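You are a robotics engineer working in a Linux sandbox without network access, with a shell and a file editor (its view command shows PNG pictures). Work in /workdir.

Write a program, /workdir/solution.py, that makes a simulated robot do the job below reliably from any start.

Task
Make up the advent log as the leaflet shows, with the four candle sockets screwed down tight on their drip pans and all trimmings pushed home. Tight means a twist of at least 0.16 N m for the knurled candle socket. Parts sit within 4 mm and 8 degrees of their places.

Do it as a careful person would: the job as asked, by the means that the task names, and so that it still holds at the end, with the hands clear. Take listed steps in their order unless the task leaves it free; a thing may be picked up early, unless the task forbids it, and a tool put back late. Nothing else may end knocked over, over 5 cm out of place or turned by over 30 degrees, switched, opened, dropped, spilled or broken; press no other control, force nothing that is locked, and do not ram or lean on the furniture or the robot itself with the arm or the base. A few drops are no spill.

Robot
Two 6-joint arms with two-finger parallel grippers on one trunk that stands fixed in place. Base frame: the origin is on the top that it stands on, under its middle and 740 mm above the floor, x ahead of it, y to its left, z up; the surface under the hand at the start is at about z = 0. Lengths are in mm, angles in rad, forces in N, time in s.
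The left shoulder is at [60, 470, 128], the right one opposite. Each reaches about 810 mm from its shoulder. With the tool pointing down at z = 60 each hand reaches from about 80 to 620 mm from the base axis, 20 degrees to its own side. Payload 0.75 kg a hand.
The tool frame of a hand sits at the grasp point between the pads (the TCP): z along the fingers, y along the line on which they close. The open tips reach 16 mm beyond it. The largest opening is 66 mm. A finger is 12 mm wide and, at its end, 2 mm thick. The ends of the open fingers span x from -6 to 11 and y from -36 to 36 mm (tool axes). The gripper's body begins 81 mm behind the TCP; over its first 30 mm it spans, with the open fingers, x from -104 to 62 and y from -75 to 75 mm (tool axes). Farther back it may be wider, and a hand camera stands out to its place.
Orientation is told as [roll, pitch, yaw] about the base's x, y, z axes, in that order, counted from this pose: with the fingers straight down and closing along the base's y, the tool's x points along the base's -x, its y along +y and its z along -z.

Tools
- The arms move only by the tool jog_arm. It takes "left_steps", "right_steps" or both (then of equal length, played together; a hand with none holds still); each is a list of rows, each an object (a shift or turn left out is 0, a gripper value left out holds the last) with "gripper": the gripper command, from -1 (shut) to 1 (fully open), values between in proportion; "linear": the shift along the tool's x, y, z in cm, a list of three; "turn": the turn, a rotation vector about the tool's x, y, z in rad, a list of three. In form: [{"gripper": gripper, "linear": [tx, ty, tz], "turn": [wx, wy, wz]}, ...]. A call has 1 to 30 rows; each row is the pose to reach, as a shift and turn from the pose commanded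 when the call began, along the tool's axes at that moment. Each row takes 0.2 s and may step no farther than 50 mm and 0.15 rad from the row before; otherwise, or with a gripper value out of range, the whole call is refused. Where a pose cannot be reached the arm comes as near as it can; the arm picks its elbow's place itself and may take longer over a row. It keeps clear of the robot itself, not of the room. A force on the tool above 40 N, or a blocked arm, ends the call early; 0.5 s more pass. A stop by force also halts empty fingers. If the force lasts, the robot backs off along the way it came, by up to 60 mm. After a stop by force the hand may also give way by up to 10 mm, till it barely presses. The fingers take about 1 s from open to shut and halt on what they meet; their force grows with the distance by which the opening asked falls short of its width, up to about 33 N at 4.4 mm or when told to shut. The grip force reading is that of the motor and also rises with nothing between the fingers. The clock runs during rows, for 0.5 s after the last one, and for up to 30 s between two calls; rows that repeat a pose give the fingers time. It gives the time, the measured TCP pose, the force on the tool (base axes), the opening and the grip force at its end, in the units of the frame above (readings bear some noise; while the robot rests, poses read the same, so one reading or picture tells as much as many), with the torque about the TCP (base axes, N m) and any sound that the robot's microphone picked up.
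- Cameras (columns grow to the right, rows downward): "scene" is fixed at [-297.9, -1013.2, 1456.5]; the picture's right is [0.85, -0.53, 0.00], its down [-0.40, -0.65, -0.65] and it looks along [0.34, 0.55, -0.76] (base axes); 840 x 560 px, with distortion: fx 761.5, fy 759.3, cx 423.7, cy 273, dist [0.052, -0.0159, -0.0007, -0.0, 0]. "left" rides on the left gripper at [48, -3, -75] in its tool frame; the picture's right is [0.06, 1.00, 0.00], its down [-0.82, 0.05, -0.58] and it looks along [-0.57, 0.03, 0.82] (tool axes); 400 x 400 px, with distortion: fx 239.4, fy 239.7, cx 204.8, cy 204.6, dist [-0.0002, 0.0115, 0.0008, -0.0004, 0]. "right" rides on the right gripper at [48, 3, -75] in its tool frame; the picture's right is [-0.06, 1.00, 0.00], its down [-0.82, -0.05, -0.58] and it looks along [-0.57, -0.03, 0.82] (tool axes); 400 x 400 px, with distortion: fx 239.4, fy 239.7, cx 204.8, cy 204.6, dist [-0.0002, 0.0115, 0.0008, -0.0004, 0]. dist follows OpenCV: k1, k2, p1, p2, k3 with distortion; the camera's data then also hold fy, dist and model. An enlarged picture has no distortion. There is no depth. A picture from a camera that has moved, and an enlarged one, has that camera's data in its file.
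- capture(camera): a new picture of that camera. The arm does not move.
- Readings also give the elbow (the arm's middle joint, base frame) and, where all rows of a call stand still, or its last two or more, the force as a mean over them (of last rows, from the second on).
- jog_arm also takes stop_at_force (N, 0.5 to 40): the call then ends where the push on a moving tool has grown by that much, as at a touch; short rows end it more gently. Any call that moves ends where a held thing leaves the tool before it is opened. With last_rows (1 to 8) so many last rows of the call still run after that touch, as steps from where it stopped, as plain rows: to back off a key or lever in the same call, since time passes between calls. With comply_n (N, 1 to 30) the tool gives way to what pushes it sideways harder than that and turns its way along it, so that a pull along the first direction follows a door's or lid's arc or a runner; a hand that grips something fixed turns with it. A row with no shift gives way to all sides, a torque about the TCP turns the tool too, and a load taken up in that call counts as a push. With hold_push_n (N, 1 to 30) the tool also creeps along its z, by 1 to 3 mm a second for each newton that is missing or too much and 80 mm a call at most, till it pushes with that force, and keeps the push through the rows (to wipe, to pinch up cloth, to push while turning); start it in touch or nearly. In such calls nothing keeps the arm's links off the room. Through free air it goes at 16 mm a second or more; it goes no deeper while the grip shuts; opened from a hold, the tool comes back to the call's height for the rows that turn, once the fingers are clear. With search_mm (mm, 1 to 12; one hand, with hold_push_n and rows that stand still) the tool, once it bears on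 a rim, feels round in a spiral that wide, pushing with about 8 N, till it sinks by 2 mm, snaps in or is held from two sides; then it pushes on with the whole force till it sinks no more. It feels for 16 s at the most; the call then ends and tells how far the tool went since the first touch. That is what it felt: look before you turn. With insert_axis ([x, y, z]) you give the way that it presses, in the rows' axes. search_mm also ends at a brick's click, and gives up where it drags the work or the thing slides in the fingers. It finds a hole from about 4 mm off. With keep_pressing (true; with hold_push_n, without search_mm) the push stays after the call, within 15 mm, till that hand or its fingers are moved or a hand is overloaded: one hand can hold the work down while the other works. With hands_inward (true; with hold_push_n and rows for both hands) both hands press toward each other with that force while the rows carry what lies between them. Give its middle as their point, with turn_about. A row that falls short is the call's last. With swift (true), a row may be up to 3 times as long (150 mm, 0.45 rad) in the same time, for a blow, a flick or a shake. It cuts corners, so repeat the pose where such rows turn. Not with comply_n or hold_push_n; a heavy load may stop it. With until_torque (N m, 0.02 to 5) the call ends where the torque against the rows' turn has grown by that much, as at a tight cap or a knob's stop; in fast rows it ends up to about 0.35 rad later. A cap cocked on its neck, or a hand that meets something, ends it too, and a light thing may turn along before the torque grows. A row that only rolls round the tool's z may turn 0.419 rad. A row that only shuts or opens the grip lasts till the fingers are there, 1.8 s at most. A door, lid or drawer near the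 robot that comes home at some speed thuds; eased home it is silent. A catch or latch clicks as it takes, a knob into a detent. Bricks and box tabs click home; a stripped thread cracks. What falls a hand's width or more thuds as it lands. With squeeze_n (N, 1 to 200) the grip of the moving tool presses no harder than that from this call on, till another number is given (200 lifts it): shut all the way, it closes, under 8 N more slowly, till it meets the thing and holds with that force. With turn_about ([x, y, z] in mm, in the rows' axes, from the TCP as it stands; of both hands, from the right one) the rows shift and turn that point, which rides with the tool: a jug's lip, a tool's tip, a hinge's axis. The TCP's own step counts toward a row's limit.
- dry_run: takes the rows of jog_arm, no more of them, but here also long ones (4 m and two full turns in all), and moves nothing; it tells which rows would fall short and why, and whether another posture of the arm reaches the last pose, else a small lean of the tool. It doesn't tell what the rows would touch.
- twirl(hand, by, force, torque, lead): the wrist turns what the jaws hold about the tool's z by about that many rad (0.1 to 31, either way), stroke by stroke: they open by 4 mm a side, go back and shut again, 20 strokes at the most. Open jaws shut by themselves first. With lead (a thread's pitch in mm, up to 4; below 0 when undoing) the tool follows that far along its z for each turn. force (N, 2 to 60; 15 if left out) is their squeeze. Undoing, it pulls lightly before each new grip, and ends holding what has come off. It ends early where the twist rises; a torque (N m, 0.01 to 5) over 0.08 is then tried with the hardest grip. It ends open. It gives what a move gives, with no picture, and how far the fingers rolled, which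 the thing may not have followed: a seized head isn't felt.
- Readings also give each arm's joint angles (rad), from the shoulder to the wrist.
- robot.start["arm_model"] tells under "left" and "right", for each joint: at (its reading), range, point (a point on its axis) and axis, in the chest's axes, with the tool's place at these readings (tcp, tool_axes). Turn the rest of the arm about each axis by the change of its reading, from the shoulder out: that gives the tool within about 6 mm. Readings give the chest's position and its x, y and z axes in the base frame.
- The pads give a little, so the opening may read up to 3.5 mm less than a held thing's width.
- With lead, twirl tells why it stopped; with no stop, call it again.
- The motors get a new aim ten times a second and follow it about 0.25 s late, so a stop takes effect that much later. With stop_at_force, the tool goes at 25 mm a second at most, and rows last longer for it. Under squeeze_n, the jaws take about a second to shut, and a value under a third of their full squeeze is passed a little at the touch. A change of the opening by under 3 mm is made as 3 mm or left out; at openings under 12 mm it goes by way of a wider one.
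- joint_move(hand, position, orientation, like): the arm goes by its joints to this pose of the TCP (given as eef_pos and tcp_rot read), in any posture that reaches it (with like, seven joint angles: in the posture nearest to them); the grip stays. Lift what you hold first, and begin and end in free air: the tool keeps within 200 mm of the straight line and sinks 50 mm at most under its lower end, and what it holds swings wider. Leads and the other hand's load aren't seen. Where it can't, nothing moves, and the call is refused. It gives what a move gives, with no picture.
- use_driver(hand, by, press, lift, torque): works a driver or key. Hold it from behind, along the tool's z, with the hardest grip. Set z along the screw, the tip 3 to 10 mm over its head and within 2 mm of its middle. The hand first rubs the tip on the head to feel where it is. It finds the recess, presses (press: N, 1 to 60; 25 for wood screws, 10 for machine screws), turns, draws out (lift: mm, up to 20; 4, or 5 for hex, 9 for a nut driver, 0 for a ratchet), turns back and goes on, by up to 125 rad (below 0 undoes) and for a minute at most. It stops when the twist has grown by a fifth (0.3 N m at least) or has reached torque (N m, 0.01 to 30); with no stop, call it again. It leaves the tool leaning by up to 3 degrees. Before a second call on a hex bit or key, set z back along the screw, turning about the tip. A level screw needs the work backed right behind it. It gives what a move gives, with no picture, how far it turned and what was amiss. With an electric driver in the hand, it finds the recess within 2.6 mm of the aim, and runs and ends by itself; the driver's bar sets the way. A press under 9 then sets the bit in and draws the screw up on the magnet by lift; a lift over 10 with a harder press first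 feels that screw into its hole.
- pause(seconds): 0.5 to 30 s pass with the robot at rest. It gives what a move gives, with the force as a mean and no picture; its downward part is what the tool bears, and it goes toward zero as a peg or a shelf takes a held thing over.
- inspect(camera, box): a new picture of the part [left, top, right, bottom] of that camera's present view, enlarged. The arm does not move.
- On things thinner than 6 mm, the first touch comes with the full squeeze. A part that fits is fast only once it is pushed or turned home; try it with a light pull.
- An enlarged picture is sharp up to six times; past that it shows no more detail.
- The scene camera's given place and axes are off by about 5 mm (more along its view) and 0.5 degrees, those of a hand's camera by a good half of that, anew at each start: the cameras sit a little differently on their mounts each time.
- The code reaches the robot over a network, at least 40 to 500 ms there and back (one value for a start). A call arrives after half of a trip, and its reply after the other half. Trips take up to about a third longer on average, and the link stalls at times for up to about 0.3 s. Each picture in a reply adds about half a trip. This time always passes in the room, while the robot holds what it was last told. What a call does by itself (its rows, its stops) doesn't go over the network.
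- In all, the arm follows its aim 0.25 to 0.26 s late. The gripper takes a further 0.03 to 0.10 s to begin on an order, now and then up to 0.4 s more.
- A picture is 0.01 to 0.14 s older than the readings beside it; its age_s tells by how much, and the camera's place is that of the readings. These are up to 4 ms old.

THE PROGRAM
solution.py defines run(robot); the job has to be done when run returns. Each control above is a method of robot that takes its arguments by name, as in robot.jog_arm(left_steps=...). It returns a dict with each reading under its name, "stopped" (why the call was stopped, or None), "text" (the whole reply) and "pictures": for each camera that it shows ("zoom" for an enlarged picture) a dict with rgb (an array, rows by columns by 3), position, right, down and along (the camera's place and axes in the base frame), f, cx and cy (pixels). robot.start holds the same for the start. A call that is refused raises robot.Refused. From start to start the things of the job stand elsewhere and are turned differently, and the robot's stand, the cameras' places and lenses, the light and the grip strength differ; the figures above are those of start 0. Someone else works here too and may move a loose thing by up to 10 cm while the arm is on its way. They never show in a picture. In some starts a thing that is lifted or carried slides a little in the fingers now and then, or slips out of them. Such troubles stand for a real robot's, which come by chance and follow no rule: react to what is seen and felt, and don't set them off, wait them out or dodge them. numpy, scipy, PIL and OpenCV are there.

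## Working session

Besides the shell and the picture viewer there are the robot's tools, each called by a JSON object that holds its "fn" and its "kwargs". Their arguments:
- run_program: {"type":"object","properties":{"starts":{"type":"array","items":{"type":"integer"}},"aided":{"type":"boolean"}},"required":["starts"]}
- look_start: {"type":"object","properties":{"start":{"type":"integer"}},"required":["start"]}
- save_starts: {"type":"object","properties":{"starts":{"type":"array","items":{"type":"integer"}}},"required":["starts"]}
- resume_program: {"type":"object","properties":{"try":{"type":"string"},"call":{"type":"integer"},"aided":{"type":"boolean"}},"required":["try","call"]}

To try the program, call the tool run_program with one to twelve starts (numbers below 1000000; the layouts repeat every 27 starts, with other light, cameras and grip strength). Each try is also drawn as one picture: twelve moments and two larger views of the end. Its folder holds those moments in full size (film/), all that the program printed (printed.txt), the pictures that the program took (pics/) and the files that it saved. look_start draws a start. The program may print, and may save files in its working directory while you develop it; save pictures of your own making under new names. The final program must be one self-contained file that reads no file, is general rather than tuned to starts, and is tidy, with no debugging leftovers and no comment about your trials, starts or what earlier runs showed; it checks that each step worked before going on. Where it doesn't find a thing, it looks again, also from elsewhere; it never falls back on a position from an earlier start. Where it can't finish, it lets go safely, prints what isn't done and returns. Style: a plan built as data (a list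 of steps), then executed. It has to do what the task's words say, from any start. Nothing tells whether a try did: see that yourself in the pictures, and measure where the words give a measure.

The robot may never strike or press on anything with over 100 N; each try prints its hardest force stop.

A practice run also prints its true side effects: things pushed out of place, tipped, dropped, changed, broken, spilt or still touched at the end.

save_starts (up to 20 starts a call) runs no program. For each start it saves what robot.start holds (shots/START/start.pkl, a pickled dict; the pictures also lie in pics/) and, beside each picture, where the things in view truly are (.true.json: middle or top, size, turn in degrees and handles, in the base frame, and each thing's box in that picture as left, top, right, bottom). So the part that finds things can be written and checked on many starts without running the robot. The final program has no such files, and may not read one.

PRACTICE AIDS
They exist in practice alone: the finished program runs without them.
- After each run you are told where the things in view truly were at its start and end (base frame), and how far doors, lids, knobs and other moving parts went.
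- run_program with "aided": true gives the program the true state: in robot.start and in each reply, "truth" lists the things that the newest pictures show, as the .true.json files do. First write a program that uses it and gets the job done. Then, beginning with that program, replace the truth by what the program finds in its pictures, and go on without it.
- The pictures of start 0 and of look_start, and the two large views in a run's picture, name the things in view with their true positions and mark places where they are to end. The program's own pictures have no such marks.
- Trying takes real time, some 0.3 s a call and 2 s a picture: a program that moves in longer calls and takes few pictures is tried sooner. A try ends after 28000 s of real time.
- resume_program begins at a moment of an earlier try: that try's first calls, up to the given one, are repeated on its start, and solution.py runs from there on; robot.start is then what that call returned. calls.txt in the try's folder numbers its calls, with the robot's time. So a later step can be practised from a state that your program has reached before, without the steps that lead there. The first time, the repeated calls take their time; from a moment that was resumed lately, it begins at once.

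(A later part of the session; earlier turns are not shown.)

```bash
cd /workdir; ls; wc -l src/*.py; cat build.py; cat src/a_geometry.py src/c_arm.py
```

```text
__pycache__
bak
build.py
cal0.pkl
cal0.py
cal1.py
cal2.pkl
cal2.py
d.pkl
devtools.py
fake.py
fing.py
fit0.pkl
fr.py
holes.pkl
k1.py
k2.py
k3.py
k4.py
kin.py
lib.py
lib2.py
mont.py
obs.pkl
p1.py
pics
replay.py
runs
sh.py
shots
show.py
solution.py
src
start0
sv.py
t.py
t10.py
t11.py
t12.py
t2.py
t3.py
t4.py
t5.py
t6.py
t7.py
t8.py
t9.py
tl.sh
v
vis0.py
x1.py
x2.py
x2b.py
x3.py
x3b.py
x4.py
xc.py
y1.py
y2.py
y3.py
y4.py
  180 src/a_geometry.py
  110 src/b_solids.py
  215 src/c_arm.py
  113 src/d_calib.py
   92 src/e1_parts.py
  182 src/e2_fit.py
  119 src/e3_survey.py
  129 src/f_motion.py
  107 src/g_world.py
  156 src/h_grasp.py
  237 src/i_eyes.py
  260 src/j_work.py
 1900 total
import glob,sys
parts=sorted(glob.glob('/workdir/src/*.py'))
lib=''.join(open(p).read() for p in parts)
tools=open('/workdir/devtools.py').read()
open('/workdir/lib.py','w').write(lib+'\n\n'+tools.replace('def run(','def dev_run('))
if len(sys.argv)>1:
    open('/workdir/solution.py','w').write(lib.replace('def run(','def real_run(')+'\n\n'+tools+'\n\n'+open(sys.argv[1]).read())
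else:
    import re
    lib=re.sub(r'; self\.robot\.note\(.*?\) #dev',' #dev',lib)
    open('/workdir/solution.py','w').write(''.join(l for l in lib.splitlines(True) if not l.rstrip().endswith('#dev')))
import functools
import itertools
import math
from dataclasses import dataclass, field

import cv2
import numpy as np
from scipy import ndimage
from scipy.optimize import least_squares
from scipy.sparse.csgraph import dijkstra
from scipy.spatial import ConvexHull
from scipy.spatial.transform import Rotation

# ---------------------------------------------------------------- geometry

X, Y, Z = np.eye(3)
DOWN = np.diag([-1.0, 1.0, -1.0])
rad = np.radians


class Trouble(Exception):
    """A step did not work out."""


def norm(v):
    return np.linalg.norm(v, axis=-1)


def unit(v):
    v = np.asarray(v, float)
    return v / np.maximum(norm(v), 1e-12)[..., None]


def turn(vector):
    """Rotation matrix of a rotation vector, or of each one in a stack."""
    vector = np.array(vector, float)
    if vector.ndim == 1:
        return cv2.Rodrigues(vector)[0]
    return Rotation.from_rotvec(vector).as_matrix()


def turn_vector(matrix):
    return Rotation.from_matrix(matrix).as_rotvec()


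def turn_onto(a, b):
    """The least rotation that takes direction a to direction b."""
    axis = np.cross(a, b)
    if norm(axis) < 1e-9:
        axis = np.cross(a, [0.3, 0.5, 0.8])
    return turn(unit(axis) * angle_between(a, b))


def angle_between(a, b):
    return np.arccos(np.clip(np.sum(unit(a) * unit(b), -1), -1, 1))


def frame(rotation=np.eye(3), position=(0, 0, 0)):
    """A 4 x 4 pose, or a stack of them."""
    rotation, position = np.asarray(rotation, float), np.asarray(position, float)
    pose = np.zeros(np.broadcast_shapes(rotation.shape[:-2], position.shape[:-1]) + (4, 4))
    pose[..., :3, :3], pose[..., :3, 3], pose[..., 3, 3] = rotation, position, 1
    return pose


def inverse(pose):
    back = np.swapaxes(pose[..., :3, :3], -1, -2)
    return frame(back, -(back @ pose[..., :3, 3:])[..., 0])


def apply(pose, points):
    """Points given in a pose's axes, in the outer frame."""
    points = np.asarray(points, float)
    if points.ndim == 1:
        return pose[..., :3, :3] @ points + pose[..., :3, 3]
    return points @ np.swapaxes(pose[..., :3, :3], -1, -2) + pose[..., None, :3, 3]


def shifted(pose, shift):
    return frame(pose[..., :3, :3], pose[..., :3, 3] + shift)


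def nudged(pose, change):
    """The pose shifted by change[:3] and turned about its origin by change[3:]."""
    return frame(turn(change[3:6]) @ pose[:3, :3], pose[:3, 3] + change[:3])


def flat(x, y, yaw, z=0.0):
    return frame(turn(Z * yaw), (x, y, z))


def between(a, b, fractions):
    """Poses on the straight way from a to b."""
    t = np.asarray(fractions, float)[:, None]
    spin = turn_vector(b[:3, :3] @ a[:3, :3].T)
    return frame(turn(t * spin) @ a[:3, :3], a[:3, 3] + t * (b[:3, 3] - a[:3, 3]))


# -------------------------------------------------------------- kinematics

SIDES = {"left": 1, "right": -1}
JOINT_AXES = (2, 1, 1, 2, 1, 2)
LINKS = np.array([[0, 0, 0], [0, 0, 0], [59.55, 0, 300], [0, 0, 200], [0, 0, 100], [0, 0, 104.8]])
TOOL_LENGTH = 95.0
LINK_MASSES = (0.8, 0.32, 0.41, 0.12, 0.55)


class Chain:
    """One arm's joints: waist, shoulder, elbow, forearm roll, wrist pitch, wrist roll."""

    def __init__(self, name, start):
        model = start["arm_model"][name]
        self.shoulder = np.round(np.add(start["chest position"], model["point"][1]))
        self.footing = np.eye(3)
        self.signs = np.where(np.equal(JOINT_AXES, 2), -SIDES[name], 1)
        limits = np.delete(np.array(model["range"]), 2, 0) * self.signs[:, None]
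        self.low, self.high = limits.min(1), limits.max(1)

    def from_reading(self, angles):
        return np.delete(np.asarray(angles, float), 2) * self.signs

    def to_reading(self, q):
        return np.insert(q * self.signs, 2, 0.0)

    def forward(self, q):
        """The tool pose, and each joint's place and axis."""
        q = np.asarray(q, float)
        rotation = np.broadcast_to(self.footing, q.shape[:-1] + (3, 3))
        place, places, axes = self.shoulder, [], []
        for j, k in enumerate(JOINT_AXES):
            place = place + rotation @ LINKS[j]
            places.append(place)
            axes.append(rotation[..., k])
            a, b = (k + 1) % 3, (k + 2) % 3
            cos, sin = np.cos(q[..., j, None]), np.sin(q[..., j, None])
            old, rotation = rotation, rotation.copy()
            rotation[..., a] = cos * old[..., a] + sin * old[..., b]
            rotation[..., b] = cos * old[..., b] - sin * old[..., a]
        tool = frame(rotation, place + rotation[..., 2] * TOOL_LENGTH)
        return tool, np.stack(places, -2), np.stack(axes, -2)

    def tool(self, q):
        return self.forward(q)[0]

    def solve(self, tool, like=None):
        """Joint angles for tool poses, with the wrist as in `like`; NaN beyond reach."""
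        rotation = self.footing.T @ tool[..., :3, :3]
        wrist = (tool[..., :3, 3] - self.shoulder) @ self.footing - rotation[..., 2] * (LINKS[5, 2] + TOOL_LENGTH)
        upper, fore = norm(LINKS[2]), LINKS[3, 2] + LINKS[4, 2]
        crook = math.atan2(LINKS[2, 0], LINKS[2, 2])
        cos = (norm(wrist) ** 2 - upper ** 2 - fore ** 2) / (2 * upper * fore)
        bend = np.arccos(np.where(np.abs(cos) < 1, cos, np.nan))
        waist = np.arctan2(wrist[..., 1], wrist[..., 0])
        lean = (np.arctan2(norm(wrist[..., :2]), wrist[..., 2])
                - np.arctan2(fore * np.sin(bend), upper + fore * np.cos(bend)))
        cw, sw, cp, sp = np.cos(waist), np.sin(waist), np.cos(lean + bend), np.sin(lean + bend)
        forearm = np.stack([np.stack([cw * cp, sw * cp, -sp], -1), np.stack([-sw, cw, 0 * cw], -1),
                            np.stack([cw * sp, sw * sp, cp], -1)], -2)
        m = forearm @ rotation
        roll = np.arctan2(m[..., 1, 2], m[..., 0, 2])
        flip = np.where(np.cos(roll - (0 if like is None else like[..., 3])) < 0, -1, 1)
        return np.stack([waist, lean - crook, bend + crook,
                         np.arctan2(flip * m[..., 1, 2], flip * m[..., 0, 2]),
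                         flip * np.arccos(np.clip(m[..., 2, 2], -1, 1)),
                         np.arctan2(flip * m[..., 2, 1], -flip * m[..., 2, 0])], -1)

    def load(self, q):
        """The torque that gravity puts on each joint (N m)."""
        _, places, axes = self.forward(q)
        centres = (places[..., 1:, :] + places[..., [2, 3, 4, 5, 5], :]) / 2
        torque = np.zeros(np.shape(q))
        for link, mass in enumerate(LINK_MASSES):
            lever = centres[..., link, None, :] - places[..., :link + 2, :]
            axis = axes[..., :link + 2, :]
            moment = axis[..., 1] * lever[..., 0] - axis[..., 0] * lever[..., 1]
            torque[..., :link + 2] += moment * mass * 9.81e-3
        return torque

    def within_limits(self, q, spare):
        return np.all((q > self.low + spare) & (q < self.high - spare), -1)

# --------------------------------------------------------------------- arms

OPEN = 66.0
USUAL_ANGLES = np.array([0, 0.2, 1.4, 0, 1.4, 0])
STIFFNESS = np.array([140.0, 220, 300, 70, 40, 10])


class Arm:
    """A soft arm. Poses are true ones: joint errors and friction are taken out here.

    `q` holds the joint readings and `aim` the angles last commanded.
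    """

    def __init__(self, robot, name):
        self.robot, self.name, self.side = robot, name, SIDES[name]
        self.told, self.chain = Chain(name, robot.start), Chain(name, robot.start)
        self.zero, self.flex, self.gain = np.zeros((3, 6))
        self.partner = self.held = self.grip = None
        self.width = 0.0
        self.read(robot.start)
        self.aim = self.q.copy()
        self.learnt = np.zeros((2, 6))
        picture = robot.start["pictures"][name]
        self.lens = picture["f"], picture["cx"], picture["cy"], picture["rgb"].shape[0]
        self.told_mount = frame(turn(Z * -0.06 * self.side) @ turn(Y * -0.6126) @ turn(Z * np.pi / 2),
                                (47.7, -2.8 * self.side, -75.0))
        self.mount = self.told_mount.copy()
        self.grey = np.array([0.1, 0.1])

    def read(self, reply):
        joints = self.chain.from_reading(reply[self.name + "_joint angles"])
        facing = Rotation.from_euler("xyz", reply[self.name + "_tcp_rot"]).as_matrix() @ DOWN
        self.q = self.agreed(joints, frame(facing, reply[self.name + "_eef_pos"]), 0.5)
        self.gap = reply[self.name + "_finger_gap"]
        self.force = np.array(reply[self.name + "_wrist_force"])
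        self.torque = np.array(reply[self.name + "_ft_torque"])
        self.reply = reply
        if self.held:
            self.held.pose = self.pose @ self.grip

    def call(self, control, **arguments):
        try:
            reply = getattr(self.robot, control)(**arguments)
        except self.robot.Refused as why:
            raise Trouble(f"the {self.name} arm refused {control}: {why}") from None
        self.read(reply)
        if self.partner:
            self.partner.read(reply)

    def agreed(self, q, tool, weight):
        """Joint readings, bettered by a reading of the tool's pose."""
        change = self.told.solve(tool, q) - q
        return q + weight * change if np.all(np.abs(change) < rad(1.0)) else q

    def true_angles(self, q=None):
        q = self.q if q is None else q
        return q + self.error(q)

    def read_angles(self, true):
        return true - self.error(true - self.zero)

    def error(self, q):
        return self.zero + self.gain * (q - USUAL_ANGLES) + self.flex * self.told.load(q)

    @property
    def pose(self):
        return self.chain.tool(self.true_angles())

    @property
    def camera(self):
        return self.pose @ self.mount

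    def lead(self, q, heading):
        """How far the aim must lie from q for joints that slide that way (-1 to 1)."""
        load = self.chain.load(q)[..., 1, None]
        shoulder = np.eye(6)[1]
        rising = rad([0.19, 0.35, 0.10, 0.20, 0.20, 0.22] - 0.09 * load * shoulder) + self.learnt[0]
        falling = rad([-0.19, -0.70, -0.86, -0.15, -0.35, -0.22] - 0.285 * load * shoulder) + self.learnt[1]
        return (rising + falling) / 2 + heading * (rising - falling) / 2

    def learn(self, heading):
        """Take each joint's friction from where a free move has just left it."""
        surprise = np.clip(self.aim - self.q - self.lead(self.q, heading), -rad(0.3), rad(0.3))
        self.learnt += 0.45 * surprise * np.array([heading > 0, heading < 0])
        self.learnt = np.clip(self.learnt, -rad(0.6), rad(0.6))

    def swing(self, true, splits=2):
        """Go by the joints to these true angles, through free air; if that is refused, by shorter ways."""
        goal = self.read_angles(true)
        aim = goal + self.lead(goal, np.clip((goal - self.q) / rad(0.5), -1, 1))
        tool = self.told.tool(aim)
        try:
            self.call("joint_move", hand=self.name, position=tool[:3, 3].tolist(),
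                      orientation=Rotation.from_matrix(tool[:3, :3] @ DOWN).as_euler("xyz").tolist(),
                      like=self.chain.to_reading(aim).tolist())
        except Trouble:
            if self.aim[4] * aim[4] > 0 and min(abs(self.aim[4]), abs(aim[4])) > 0.2:
                self.command(list(np.linspace(self.aim, aim, 3 + int(14 * np.abs(aim - self.aim).max()))[1:]))
            elif splits:
                self.swing((self.true_angles() + true) / 2, splits - 1)
                self.swing(true, splits - 1)
            else:
                raise
        self.aim = aim
        self.check()

    def check(self):
        if self.reply["stopped"]:
            self.resync()
            raise Trouble(f"the {self.name} arm was {self.reply['stopped']}")

    def resync(self):
        """Reckon the aim anew after a call that has changed it by itself."""
        self.aim = self.q + self.lead(self.q, 0)

    def command(self, aims, **options):
        """Run through these commanded joint angles, one a row, or more rows where the step is long."""
        while aims:
            tools = [self.told.tool(self.aim)]
            while aims and len(tools) <= 30:
                step = inverse(tools[-1]) @ self.told.tool(aims[0])
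                share = 1 / max(1.0, norm(step[:3, 3]) / 35, norm(turn_vector(step[:3, :3])) / 0.12)
                self.aim = aims.pop(0) if share == 1 else self.aim + share * (aims[0] - self.aim)
                tools.append(self.told.tool(self.aim))
            self.jog([{"linear": (step[:3, 3] / 10).tolist(), "turn": turn_vector(step[:3, :3]).tolist()}
                      for step in inverse(tools[0]) @ np.array(tools[1:])], **options)
            self.check()

    def jog(self, rows, **options):
        self.call("jog_arm", **{self.name + "_steps": rows}, **options)

    def glide(self, *targets, step=12.0, free=True, **options):
        """Go straight from pose to pose in rows of `step` mm, with the friction made up for."""
        poses = [self.pose]
        for target in targets:
            length = norm(target[:3, 3] - poses[-1][:3, 3])
            swivel = norm(turn_vector(target[:3, :3] @ poses[-1][:3, :3].T))
            count = max(1, math.ceil(length / step), math.ceil(swivel / 0.07))
            poses += list(between(poses[-1], target, np.arange(1, count + 1) / count))
        path = self.read_angles(self.chain.solve(np.array(poses), self.true_angles()))
        if not self.chain.within_limits(path[1:], 0.0).all() or np.abs(np.diff(path, axis=0)).max() > 0.5:
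            raise Trouble(f"the {self.name} arm cannot reach there")
        aims, aim, at, heading = [], self.aim, path[0], np.zeros(6)
        for goal in path[1:]:
            moving = np.abs(goal - at) > rad(0.06)
            heading = np.where(moving, np.sign(goal - at), heading)
            aim = np.where(moving, goal + self.lead(goal, heading), aim)
            at = np.where(moving, goal, at)
            aims.append(aim)
        self.command(aims + aims[-1:], **options)
        if free:
            self.learn(heading)

    def relax(self):
        """Aim where the joints are in balance, so that they neither creep nor press."""
        self.command([self.q + self.lead(self.q, 0)])

    def press(self, pose, point, force):
        """Aim at a pose, and lean on it with a force straight down through a point."""
        true = self.chain.solve(pose, self.true_angles())
        _, places, axes = self.chain.forward(true)
        q = self.read_angles(true)
        aim = q + self.lead(q, 0) - np.cross(axes, point - places)[:, 2] * force / 1000 / STIFFNESS
        self.command([(self.aim + aim) / 2] + [aim] * 3)

    def fingers(self, gap, squeeze=None):
        """Set the opening (mm); gives the opening that is reached."""
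        options = {} if squeeze is None else {"squeeze_n": squeeze}
        self.jog([{"gripper": float(np.clip(2 * gap / OPEN - 1, -1, 1))}], **options)
        return self.gap

    def look(self, point=None, radius=0.0):
        """A picture of the whole view, or enlarged about a ball of this radius."""
        f, cx, cy, size = self.lens
        box = [0, 0, size, size]
        if point is not None:
            x, y, depth = apply(inverse(self.camera), point)
            half = int(np.clip(f * radius / max(depth, 1) * (1 + (x * x + y * y) / depth ** 2) ** 0.5, 45, size / 2))
            u, v = (int(np.clip(c + f * t / max(depth, 1), half, size - half)) for c, t in ((cx, x), (cy, y)))
            box = [u - half, v - half, u + half, v + half]
        picture = self.robot.inspect(camera=self.name, box=box)["pictures"]["zoom"]
        return View(picture, self)


def given_camera(picture):
    u, _, vt = np.linalg.svd(np.stack([picture["right"], picture["down"], picture["along"]], 1))
    return frame(u @ vt, picture["position"])


class View:
    """A picture from a hand camera, with the joint readings at which it was taken."""

    def __init__(self, picture, arm):
        self.rgb = np.asarray(picture["rgb"])
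        self.f, self.centre = picture["f"], np.array([picture["cx"], picture["cy"]]) - 0.5
        self.arm, self.gap, self.maps = arm, arm.gap, None
        self.q = arm.agreed(arm.q, given_camera(picture) @ inverse(arm.told_mount), 1.0)
        self.place()

    def place(self):
        self.tool = self.arm.chain.tool(self.arm.true_angles(self.q))
        self.pose = self.tool @ self.arm.mount

    def project(self, points):
        local = (np.asarray(points, float) - self.pose[:3, 3]) @ self.pose[:3, :3]
        return self.centre + self.f * local[..., :2] / np.maximum(local[..., 2:], 1.0)

    def rays(self, pixels):
        plane = (np.asarray(pixels, float) - self.centre) / self.f
        return unit(np.concatenate([plane, np.ones_like(plane[..., :1])], -1)) @ self.pose[:3, :3].T

    def on_level(self, pixels, height):
        rays, eye = self.rays(pixels), self.pose[:3, 3]
        return eye + rays * (height - eye[2]) / np.minimum(rays[..., 2:], -1e-3)
```

```bash
cd /workdir; cat src/j_work.py; cat y4.py y1.py
```

```text
# ------------------------------------------------------------------ working

HOVER = 9.0
TRIES = 4
PUSH = 30
TWIST = 0.24
ASIDE = np.r_[np.zeros((3, 3)), 1.2 * dome([0], 5)[[0, 2, 4, 1, 3]]]
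PADS = frame(position=(FINGER_MIDDLE, 0, 7))


class Worker(Looker):
    """Picks the parts and puts them in their places."""

    def fit_part(self, kind, x, y):
        """Bring a part of this kind to its place on the log, in as many hops as it takes."""
        part, shunned = None, []
        for _ in range(TRIES):
            goal = self.world.home(kind, x, y)
            try:
                if part not in self.world.parts:
                    part, shunned = self.choose(kind, goal), []
                scenes = self.sight(part)
                if scenes is None:
                    self.world.parts.remove(part)
                    self.search(kind, part.middle)
                    continue
                hop = plan_hop(self.arms, self.world, part, goal, shunned)
                if hop is None:
                    raise Trouble(f"no way to take the {kind.name}")
                say(' hop', hop.arm.name, 'pitch %.0f w %.0f cost %.1f' % (np.degrees(grasps_of(kind).pitches[hop.grasp]), grasps_of(kind).widths[hop.grasp], hop.cost), hop.site.point, hop.site.tilt, 'final' * hop.site.final) #dev
                shunned.append((hop.arm, hop.grasp))
                self.pick(part, hop, scenes)
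                self.place(hop.arm, hop.site, hop.place)
                shunned = []
                if hop.site.final and self.is_home(part, goal):
                    part.home = goal
                    return
            except Trouble as why:
                say(' TROUBLE', why) #dev
                self.recover()
        raise Trouble("it would not go in place")

    def choose(self, kind, goal):
        def loose():
            return [part for part in self.world.parts if part.kind is kind and not part.home]

        if not loose():
            self.search(kind)
        if not loose():
            raise Trouble(f"no {kind.name} to be seen")
        return min(loose(), key=lambda part: norm(part.middle - goal.point))

    def pick(self, part, hop, scenes):
        arm, kind, grasps = hop.arm, part.kind, grasps_of(part.kind)
        self.robot.tag = 'pick ' + kind.name #dev
        planned = Part(kind, shifted(hop.pick.pose, Z * part.bias))
        tool, back = planned.pose @ grasps.tools[hop.grasp], frame(position=-Z * BACK_OFF)
        self.park(arm.partner)
        arm.fingers(hop.pick.opening)
        self.come_to(arm, tool @ back, hop.pick.q)
        view = arm.look(planned.middle, 60)
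        scene = view, in_the_way(view, planned.middle, self.world.solids(part))
        seen = fit(planned, [scene], (7, 5, 3, 2, 1.5), (5, 5, 1.5, 1e-3, 1e-3, 0.05), 1.5, 0.2)
        shift = seen.middle - planned.middle
        say('  pre', shift, 'q %.2f' % seen.quality, 'bias %.1f' % part.bias); self.robot.note([view], seen) #dev
        if seen.quality < 0.6 * LEAST_QUALITY[kind]:
            raise Trouble(f"the {kind.name} is not where it was")
        tool = seen.pose @ grasps.tools[hop.grasp]
        arm.glide(tool @ frame(position=-Z * 22))
        arm.glide(tool, step=4.0, free=False, stop_at_force=18)
        miss = arm.pose[:3, 3] - tool[:3, 3]
        arm.relax()
        width, gap = grasps.widths[hop.grasp], arm.fingers(0)
        arm.width = width
        say('  grip miss', miss, 'gap', gap, 'of', width, 'F', arm.force) #dev
        if not max(width - 6, 1.5) < gap < width + 4:
            raise Trouble(f"the fingers missed the {kind.name}")
        arm.held, arm.grip = part, inverse(arm.pose) @ seen.pose
        arm.grip[1, 3] = inverse(grasps.tools[hop.grasp])[1, 3]
        start = arm.pose
        arm.glide(shifted(start, Z * 26), step=4.0, free=False)
        say('  lifted', arm.pose[:3, 3] - start[:3, 3], 'gap', arm.gap, 'F', arm.force) #dev
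        arm.glide(shifted(start, Z * 65), free=False)
        self.feel(arm)

    def feel(self, arm):
        """Make sure by the opening that the part is still in the fingers."""
        if arm.gap < 0.3 * arm.width:
            name, arm.held = arm.held.kind.name, None
            raise Trouble(f"the {name} has slipped out of the fingers")

    def observe(self, arm, site):
        """Have the other hand look how the held part stands to the site; gives by how much that is news (mm)."""
        part, world = arm.held, self.world
        self.robot.tag = 'observe ' + part.kind.name #dev
        arm.relax()
        marks = [part.middle] if part.kind is PAN else [site.mouth + Z * 3, site.mouth + Z * 14]
        elevations = (42, 33, 52, 25) if part.kind is PAN else (27, 20, 35, 44, 52)
        views = list(self.look_twice(arm.partner, site.mouth + Z * 20, elevations, 85, marks, [part], 210))
        sockets = [other for other in world.parts if other.kind is SOCKET and norm(other.foot - site.point) < 25]
        if part.kind is CANDLE and sockets:
            marks = [socket_in(view, sockets[0], self.obstacles(arm.partner, sockets[0])) for view in views]
        else:
            marks = [holes_in(view, world.holes(part), self.obstacles(arm.partner)) for view in views]
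        change = self.register(views, marks, site.mouth)
        if site.mouth[2] > LOG_HEIGHT / 2:
            site.point = apply(change, site.point)
        part.pose = arm.pose @ arm.grip
        scenes = []
        for view in views:
            view.pose = arm.pose @ inverse(view.partner) @ view.pose
            scenes.append((view, in_the_way(view, part.middle, self.obstacles(arm.partner, part))))
        self.feel(arm)
        seen = self.fit_held(arm, scenes)
        say('  observe', brief(seen), 'foot change', seen.foot - part.foot, 'axis change %.1f' % np.degrees(angle_between(seen.axis, part.axis)), 'at', seen.foot - site.mouth); self.robot.note(views, seen) #dev
        news = norm(seen.foot - part.foot) + 40 * angle_between(seen.axis, part.axis)
        arm.grip, part.pose = inverse(arm.pose) @ seen.pose, seen.pose
        return news

    def fit_held(self, arm, scenes):
        """Fit the held part, which may have swivelled or slid between the pads."""
        kind, axes, tries = arm.held.kind, arm.pose[:3, :3], []
        for angle, slide in itertools.product(rad([0, -12, 12, -26, 26, -42, 42]), (0, -7, 7)):
            grip = PADS @ frame(turn(Y * angle)) @ inverse(PADS) @ arm.grip @ frame(position=Z * slide)
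            part = fit(Part(kind, arm.pose @ grip), scenes, (6, 4, 3, 2), (5, 2, 5, 0.07, 0.15, 0.07), 2.0, 0.5, axes)
            tries.append((part.score - 4 * abs(angle) - 0.15 * abs(slide), part))
        best = max(tries, key=lambda entry: entry[0])[1]
        return fit(best, scenes, (2, 1.5, 1.2, 1.2), (3, 2, 3, 0.04, 0.06, 0.04), 1.0, 0.3, axes)

    def place(self, arm, site, stance):
        part = arm.held

        def tool(height, aside=0.0):
            """The tool's pose with the part's foot so high over the mouth."""
            return frame(stance.pose[:3, :3], site.mouth + offset + Z * height + aside) @ inverse(arm.grip)

        offset = stance.pose[:3, 3] - site.point
        self.come_to(arm, tool(HOVER + 5), stance.q)
        self.feel(arm)
        if site.tilt:
            arm.glide(tool(-3), step=2.0, free=False)
        else:
            self.enter(arm, site, tool)
        self.robot.tag = 'place ' + part.kind.name #dev
        if site.final and part.kind is SOCKET:
            self.screw(arm, site)
        elif site.final and part.kind is not PAN:
            self.push_home(arm, site, tool)
        self.robot.tag = 'seated ' + part.kind.name; arm.partner.look(site.mouth, 60) #dev
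        self.let_go(arm, stance.opening)
        part.pose = frame(stance.pose[:3, :3], site.point + offset)
        self.park(arm.partner)

    def enter(self, arm, site, tool):
        """Line the held part up over the site and lower it until it is seen to have gone in."""
        part = arm.held
        for aside in ASIDE:
            for _ in range(3):
                if self.observe(arm, site) < 8:
                    break
                self.check_room(arm, tool(HOVER))
                arm.glide(tool(HOVER + 10), tool(HOVER))
            self.robot.tag = 'place ' + part.kind.name #dev
            self.check_room(arm, tool(-site.entry))
            for _ in range(5):
                arm.glide(tool(HOVER + 4, aside), tool(3.0, aside), step=3.0)
                say('  over', part.foot - site.mouth - aside) #dev
                if norm((part.foot - site.mouth - aside)[:2]) < (0.8 if site.entry else 3):
                    break
            if part.kind in (PAN, SOCKET) and site.entry:
                arm.jog([{}] * 10, hold_push_n=8, search_mm=3, insert_axis=(-arm.pose[2, :3]).tolist())
                arm.resync()
                say('  search', part.foot - site.mouth, 'F', arm.force, 'gap', arm.gap, arm.reply['time_s'], extra(arm.reply)[:250]) #dev
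            else:
                arm.glide(tool(-5.5 if site.entry else -3, aside), step=1.5, free=False)
                say('  probe', aside, part.foot - site.mouth, 'F', arm.force, 'gap', arm.gap) #dev
            self.feel(arm)
            if not site.entry:
                return
            self.observe(arm, site)
            x, y, z = part.foot - site.mouth
            if math.hypot(x, y) < 2.5 and z < {PAN: -7, SOCKET: 1}.get(part.kind, -2.2):
                return
            arm.glide(shifted(arm.pose, Z * (HOVER + 3 - z)), step=3.0, free=False)
        raise Trouble(f"the {part.kind.name} finds no way in")

    def check_room(self, arm, tool):
        q = arm.chain.solve(tool, arm.true_angles())
        if not (arm.chain.within_limits(q, 0.03) and room_for(arm, q, self.world.solids(arm.held))[0] > -4):
            raise Trouble(f"the {arm.held.kind.name} sits too askew in the fingers")

    def push_home(self, arm, site, tool):
        part, force = arm.held, 8
        for _ in range(10):
            height = (part.foot - site.mouth)[2]
            arm.press(tool(height - 3), part.foot, force)
            sunk = height - (part.foot - site.mouth)[2]
            say('  press', force, part.foot - site.point, 'F', arm.force, 'gap', arm.gap, 'click' * ('click' in arm.reply['text'])) #dev
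            if (sunk < 1 and arm.force[2] > PUSH - 3) or (part.foot - site.point)[2] < -3:
                break
            force += np.clip(PUSH - arm.force[2], -3, 7) * (sunk < 3)
        arm.press(arm.pose, part.foot, 0)

    def screw(self, arm, site):
        for _ in range(6):
            arm.partner.look(site.mouth, 45) #dev
            arm.call("twirl", hand=arm.name, by=20, force=15, torque=TWIST, lead=1.0)
            arm.resync()
            say('  twirl', arm.pose[:3, 3] - site.point, arm.gap, arm.reply['time_s'], extra(arm.reply)) #dev
            if 'no stop' not in arm.reply['text'] and arm.reply['stopped']:
                return

    def let_go(self, arm, opening):
        arm.relax()
        arm.held = None
        arm.fingers(opening)
        arm.glide(arm.pose @ frame(position=-Z * BACK_OFF), step=7.0, free=False)

    def put_down(self, arm):
        """Lay what an arm holds on a free spot of the table, as low as the grip lets it."""
        part, solids = arm.held, self.obstacles(arm)
        arm.glide(shifted(arm.pose, Z * 40), step=5.0, free=False)
        leans = frame(turn(np.outer(rad([0, -20, 20, -35, 35, -50, 50]), Y)) @ DOWN)
        tools = (SPINS[::2, None] @ leans).reshape(-1, 4, 4)
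        balls = np.r_[hand_balls(arm.gap + 14), load_of(arm)]
        lowest = (apply(tools, balls[:, :3])[..., 2] - balls[:, 3]).min(1)
        middles = apply(tools @ arm.grip, part.kind.middle)
        spots = np.array([[x, y, 0] for x in (180, 220) for y in range(-160, 201, 40)], float)
        shifts = spots[:, None] - middles * (1, 1, 0) + np.outer(1 - lowest, Z)
        tools = shifted(tools, shifts).reshape(-1, 4, 4)
        index, q = solve_all(arm, tools, 0.2)
        cost = apply(tools[index] @ arm.grip, part.kind.middle)[:, 2] / 10 + awkwardness(q)
        best = first_clear(arm, q, cost, [solid for solid in solids if solid is not TABLE], 25, load=load_of(arm))
        if best is not None:
            self.come_to(arm, shifted(tools[index[best]], Z * 15), q[best])
            arm.glide(shifted(tools[index[best]], -Z * 2), step=3.0, free=False)
        self.let_go(arm, min(OPEN, arm.gap + 14))

    def is_home(self, part, goal):
        """Look whether a part sits straight and all the way down in its place."""
        if self.sight(part) is None:
            return False
        miss = part.foot + Z * part.bias - goal.point
        say(' home?', miss, 'tilt %.1f' % np.degrees(part.tilt)) #dev
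        return norm(miss[:2]) < 5 and miss[2] < 6 and part.tilt < 0.12

    def recover(self):
        """After a mishap: empty the hands gently and take them out of the way."""
        for arm in sorted(self.arms, key=lambda arm: arm.pose[2, 3] < 200 and arm.gap < OPEN - 3):
            try:
                if arm.held:
                    self.put_down(arm)
                elif arm.pose[2, 3] < 200 and arm.gap < OPEN - 3:
                    self.let_go(arm, min(OPEN, max(arm.gap, arm.width) + 14))
                self.park(arm)
            except Trouble as why:
                say(' RECOVER', why) #dev
                continue
def dev(robot):
    w=Worker(robot);w.calibrate();w.survey();W=w.world;a=w.arms[0];rng=np.random.default_rng(int(abs(robot.start['left_eef_pos'][0])*10))
    goal=W.home(PAN,0,50);part=w.choose(PAN,goal);sc=w.sight(part);hop=plan_hop([a],W,part,goal);w.pick(part,hop,sc)
    def tr():
        ts=[t for t in robot.truth if 'pan' in t['name']];t=min(ts,key=lambda t:norm(np.array(t['centre'])-part.middle));return '%s t%d'%(t['centre'],t['tilt']),t
    def peek(tag):
        robot.tag=tag;v=a.look(part.middle,34);return v
    def own(tag,tilts=(0,)):
        v=peek(tag);s=[(v,finger_solids(v.tool,v.gap))]
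        p=max((fit(Part(PAN,nudged(part.pose,np.r_[d*a.pose[:3,0],0,0,0])),s,(7,5,3,2,1.5,1),(5,5,2,.02,.02,.02),1.5,.05) for d in (0,-6,6,-12,12)),key=lambda p:p.score);robot.note([v],p);return p
    def regrip():
        spot=apply(W.log,(0,100,0));T=frame(turn(Z*rng.uniform(-.6,.2))@DOWN,spot+Z*18.5+X*3)
        a.glide(shifted(a.pose,Z*28),step=3.,free=False);a.glide(shifted(T,Z*25),shifted(T,Z*3),free=False);a.held=None;a.fingers(66);a.glide(shifted(T,Z*30))
        part.pose=frame(position=spot);p=own('regrip');part.pose=frame(position=p.foot)
        T=frame(T[:3,:3],p.foot+Z*7.5)@frame(position=(-3,0,-9.5));a.glide(T,step=5.);a.relax();a.fingers(0,200);a.held=part;a.grip=inverse(a.pose)@part.pose;a.grip[1,3]=0;a.width=54
        a.glide(shifted(T,Z*30),step=6.)
        if not 45<a.gap<57: raise Trouble('lost')
    w.come_to(a,frame(DOWN,apply(W.log,(0,100,60))),hop.place.q)
    for k in range(16):
      try:
        regrip();site=W.home(PAN,6.7,(50,150)[k//6%2]);R0=part.pose[:3,:3].copy()
        def tool(h,off=0.,lean=np.zeros(3)): return frame(turn(np.cross(Z,lean))@turn_onto(R0[:,2],Z)@R0,site.mouth+Z*h+off)@inverse(a.grip)
        a.glide(tool(20),tool(9))
        w.observe(a,site);R0=part.pose[:3,:3].copy()
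        mode=k%2;e=dome([0],7)[k%7]*(0,0,1,1,2,2,3,1.5)[k//2%8];D=dome([0],8)
        def st(): t=tr()[1];return '| %s z%d t%d F%.0f'%(part.foot-site.mouth,t['centre'][2],t['tilt'],a.force[2])
        a.glide(tool(12,e),tool(3,e),step=3.);peek('pre');out=['m%d'%mode,st()]
        if mode: a.glide(tool(-3,e),*[tool(-3-i/6,e+D[i%8]*min(2.5,1+i/4)) for i in range(16)],tool(-6,e),step=1.2,free=False)
        else: a.glide(tool(-6,e),step=1.2,free=False)
        peek('phase %d m%d'%(k,mode));out+=[st()]
        a.glide(tool(-11,(part.foot-site.mouth)*(1,1,0)),step=1.5,free=False);peek('phase %d m%d'%(k,mode));out+=[st()]
        say('TRIAL',k,*out,'OK' if tr()[1]['centre'][2]<49.5 and tr()[1]['tilt']<15 else '--')
        a.relax()
      except Trouble as e: say('TRIAL',k,e);return
def dev(robot):
    w=Worker(robot);w.calibrate();w.survey()
    for job in [(PAN,6.7,50),(SOCKET,6.7,50),(TREE,50,-100),(BAUBLE,-50,-178),(CANDLE,6.7,50)]:
        say('JOB',job[0].name,*job[1:])
        try: w.fit_part(*job)
        except Trouble as e:
            say('FAILED',e)
            if job[0] is PAN: break
```

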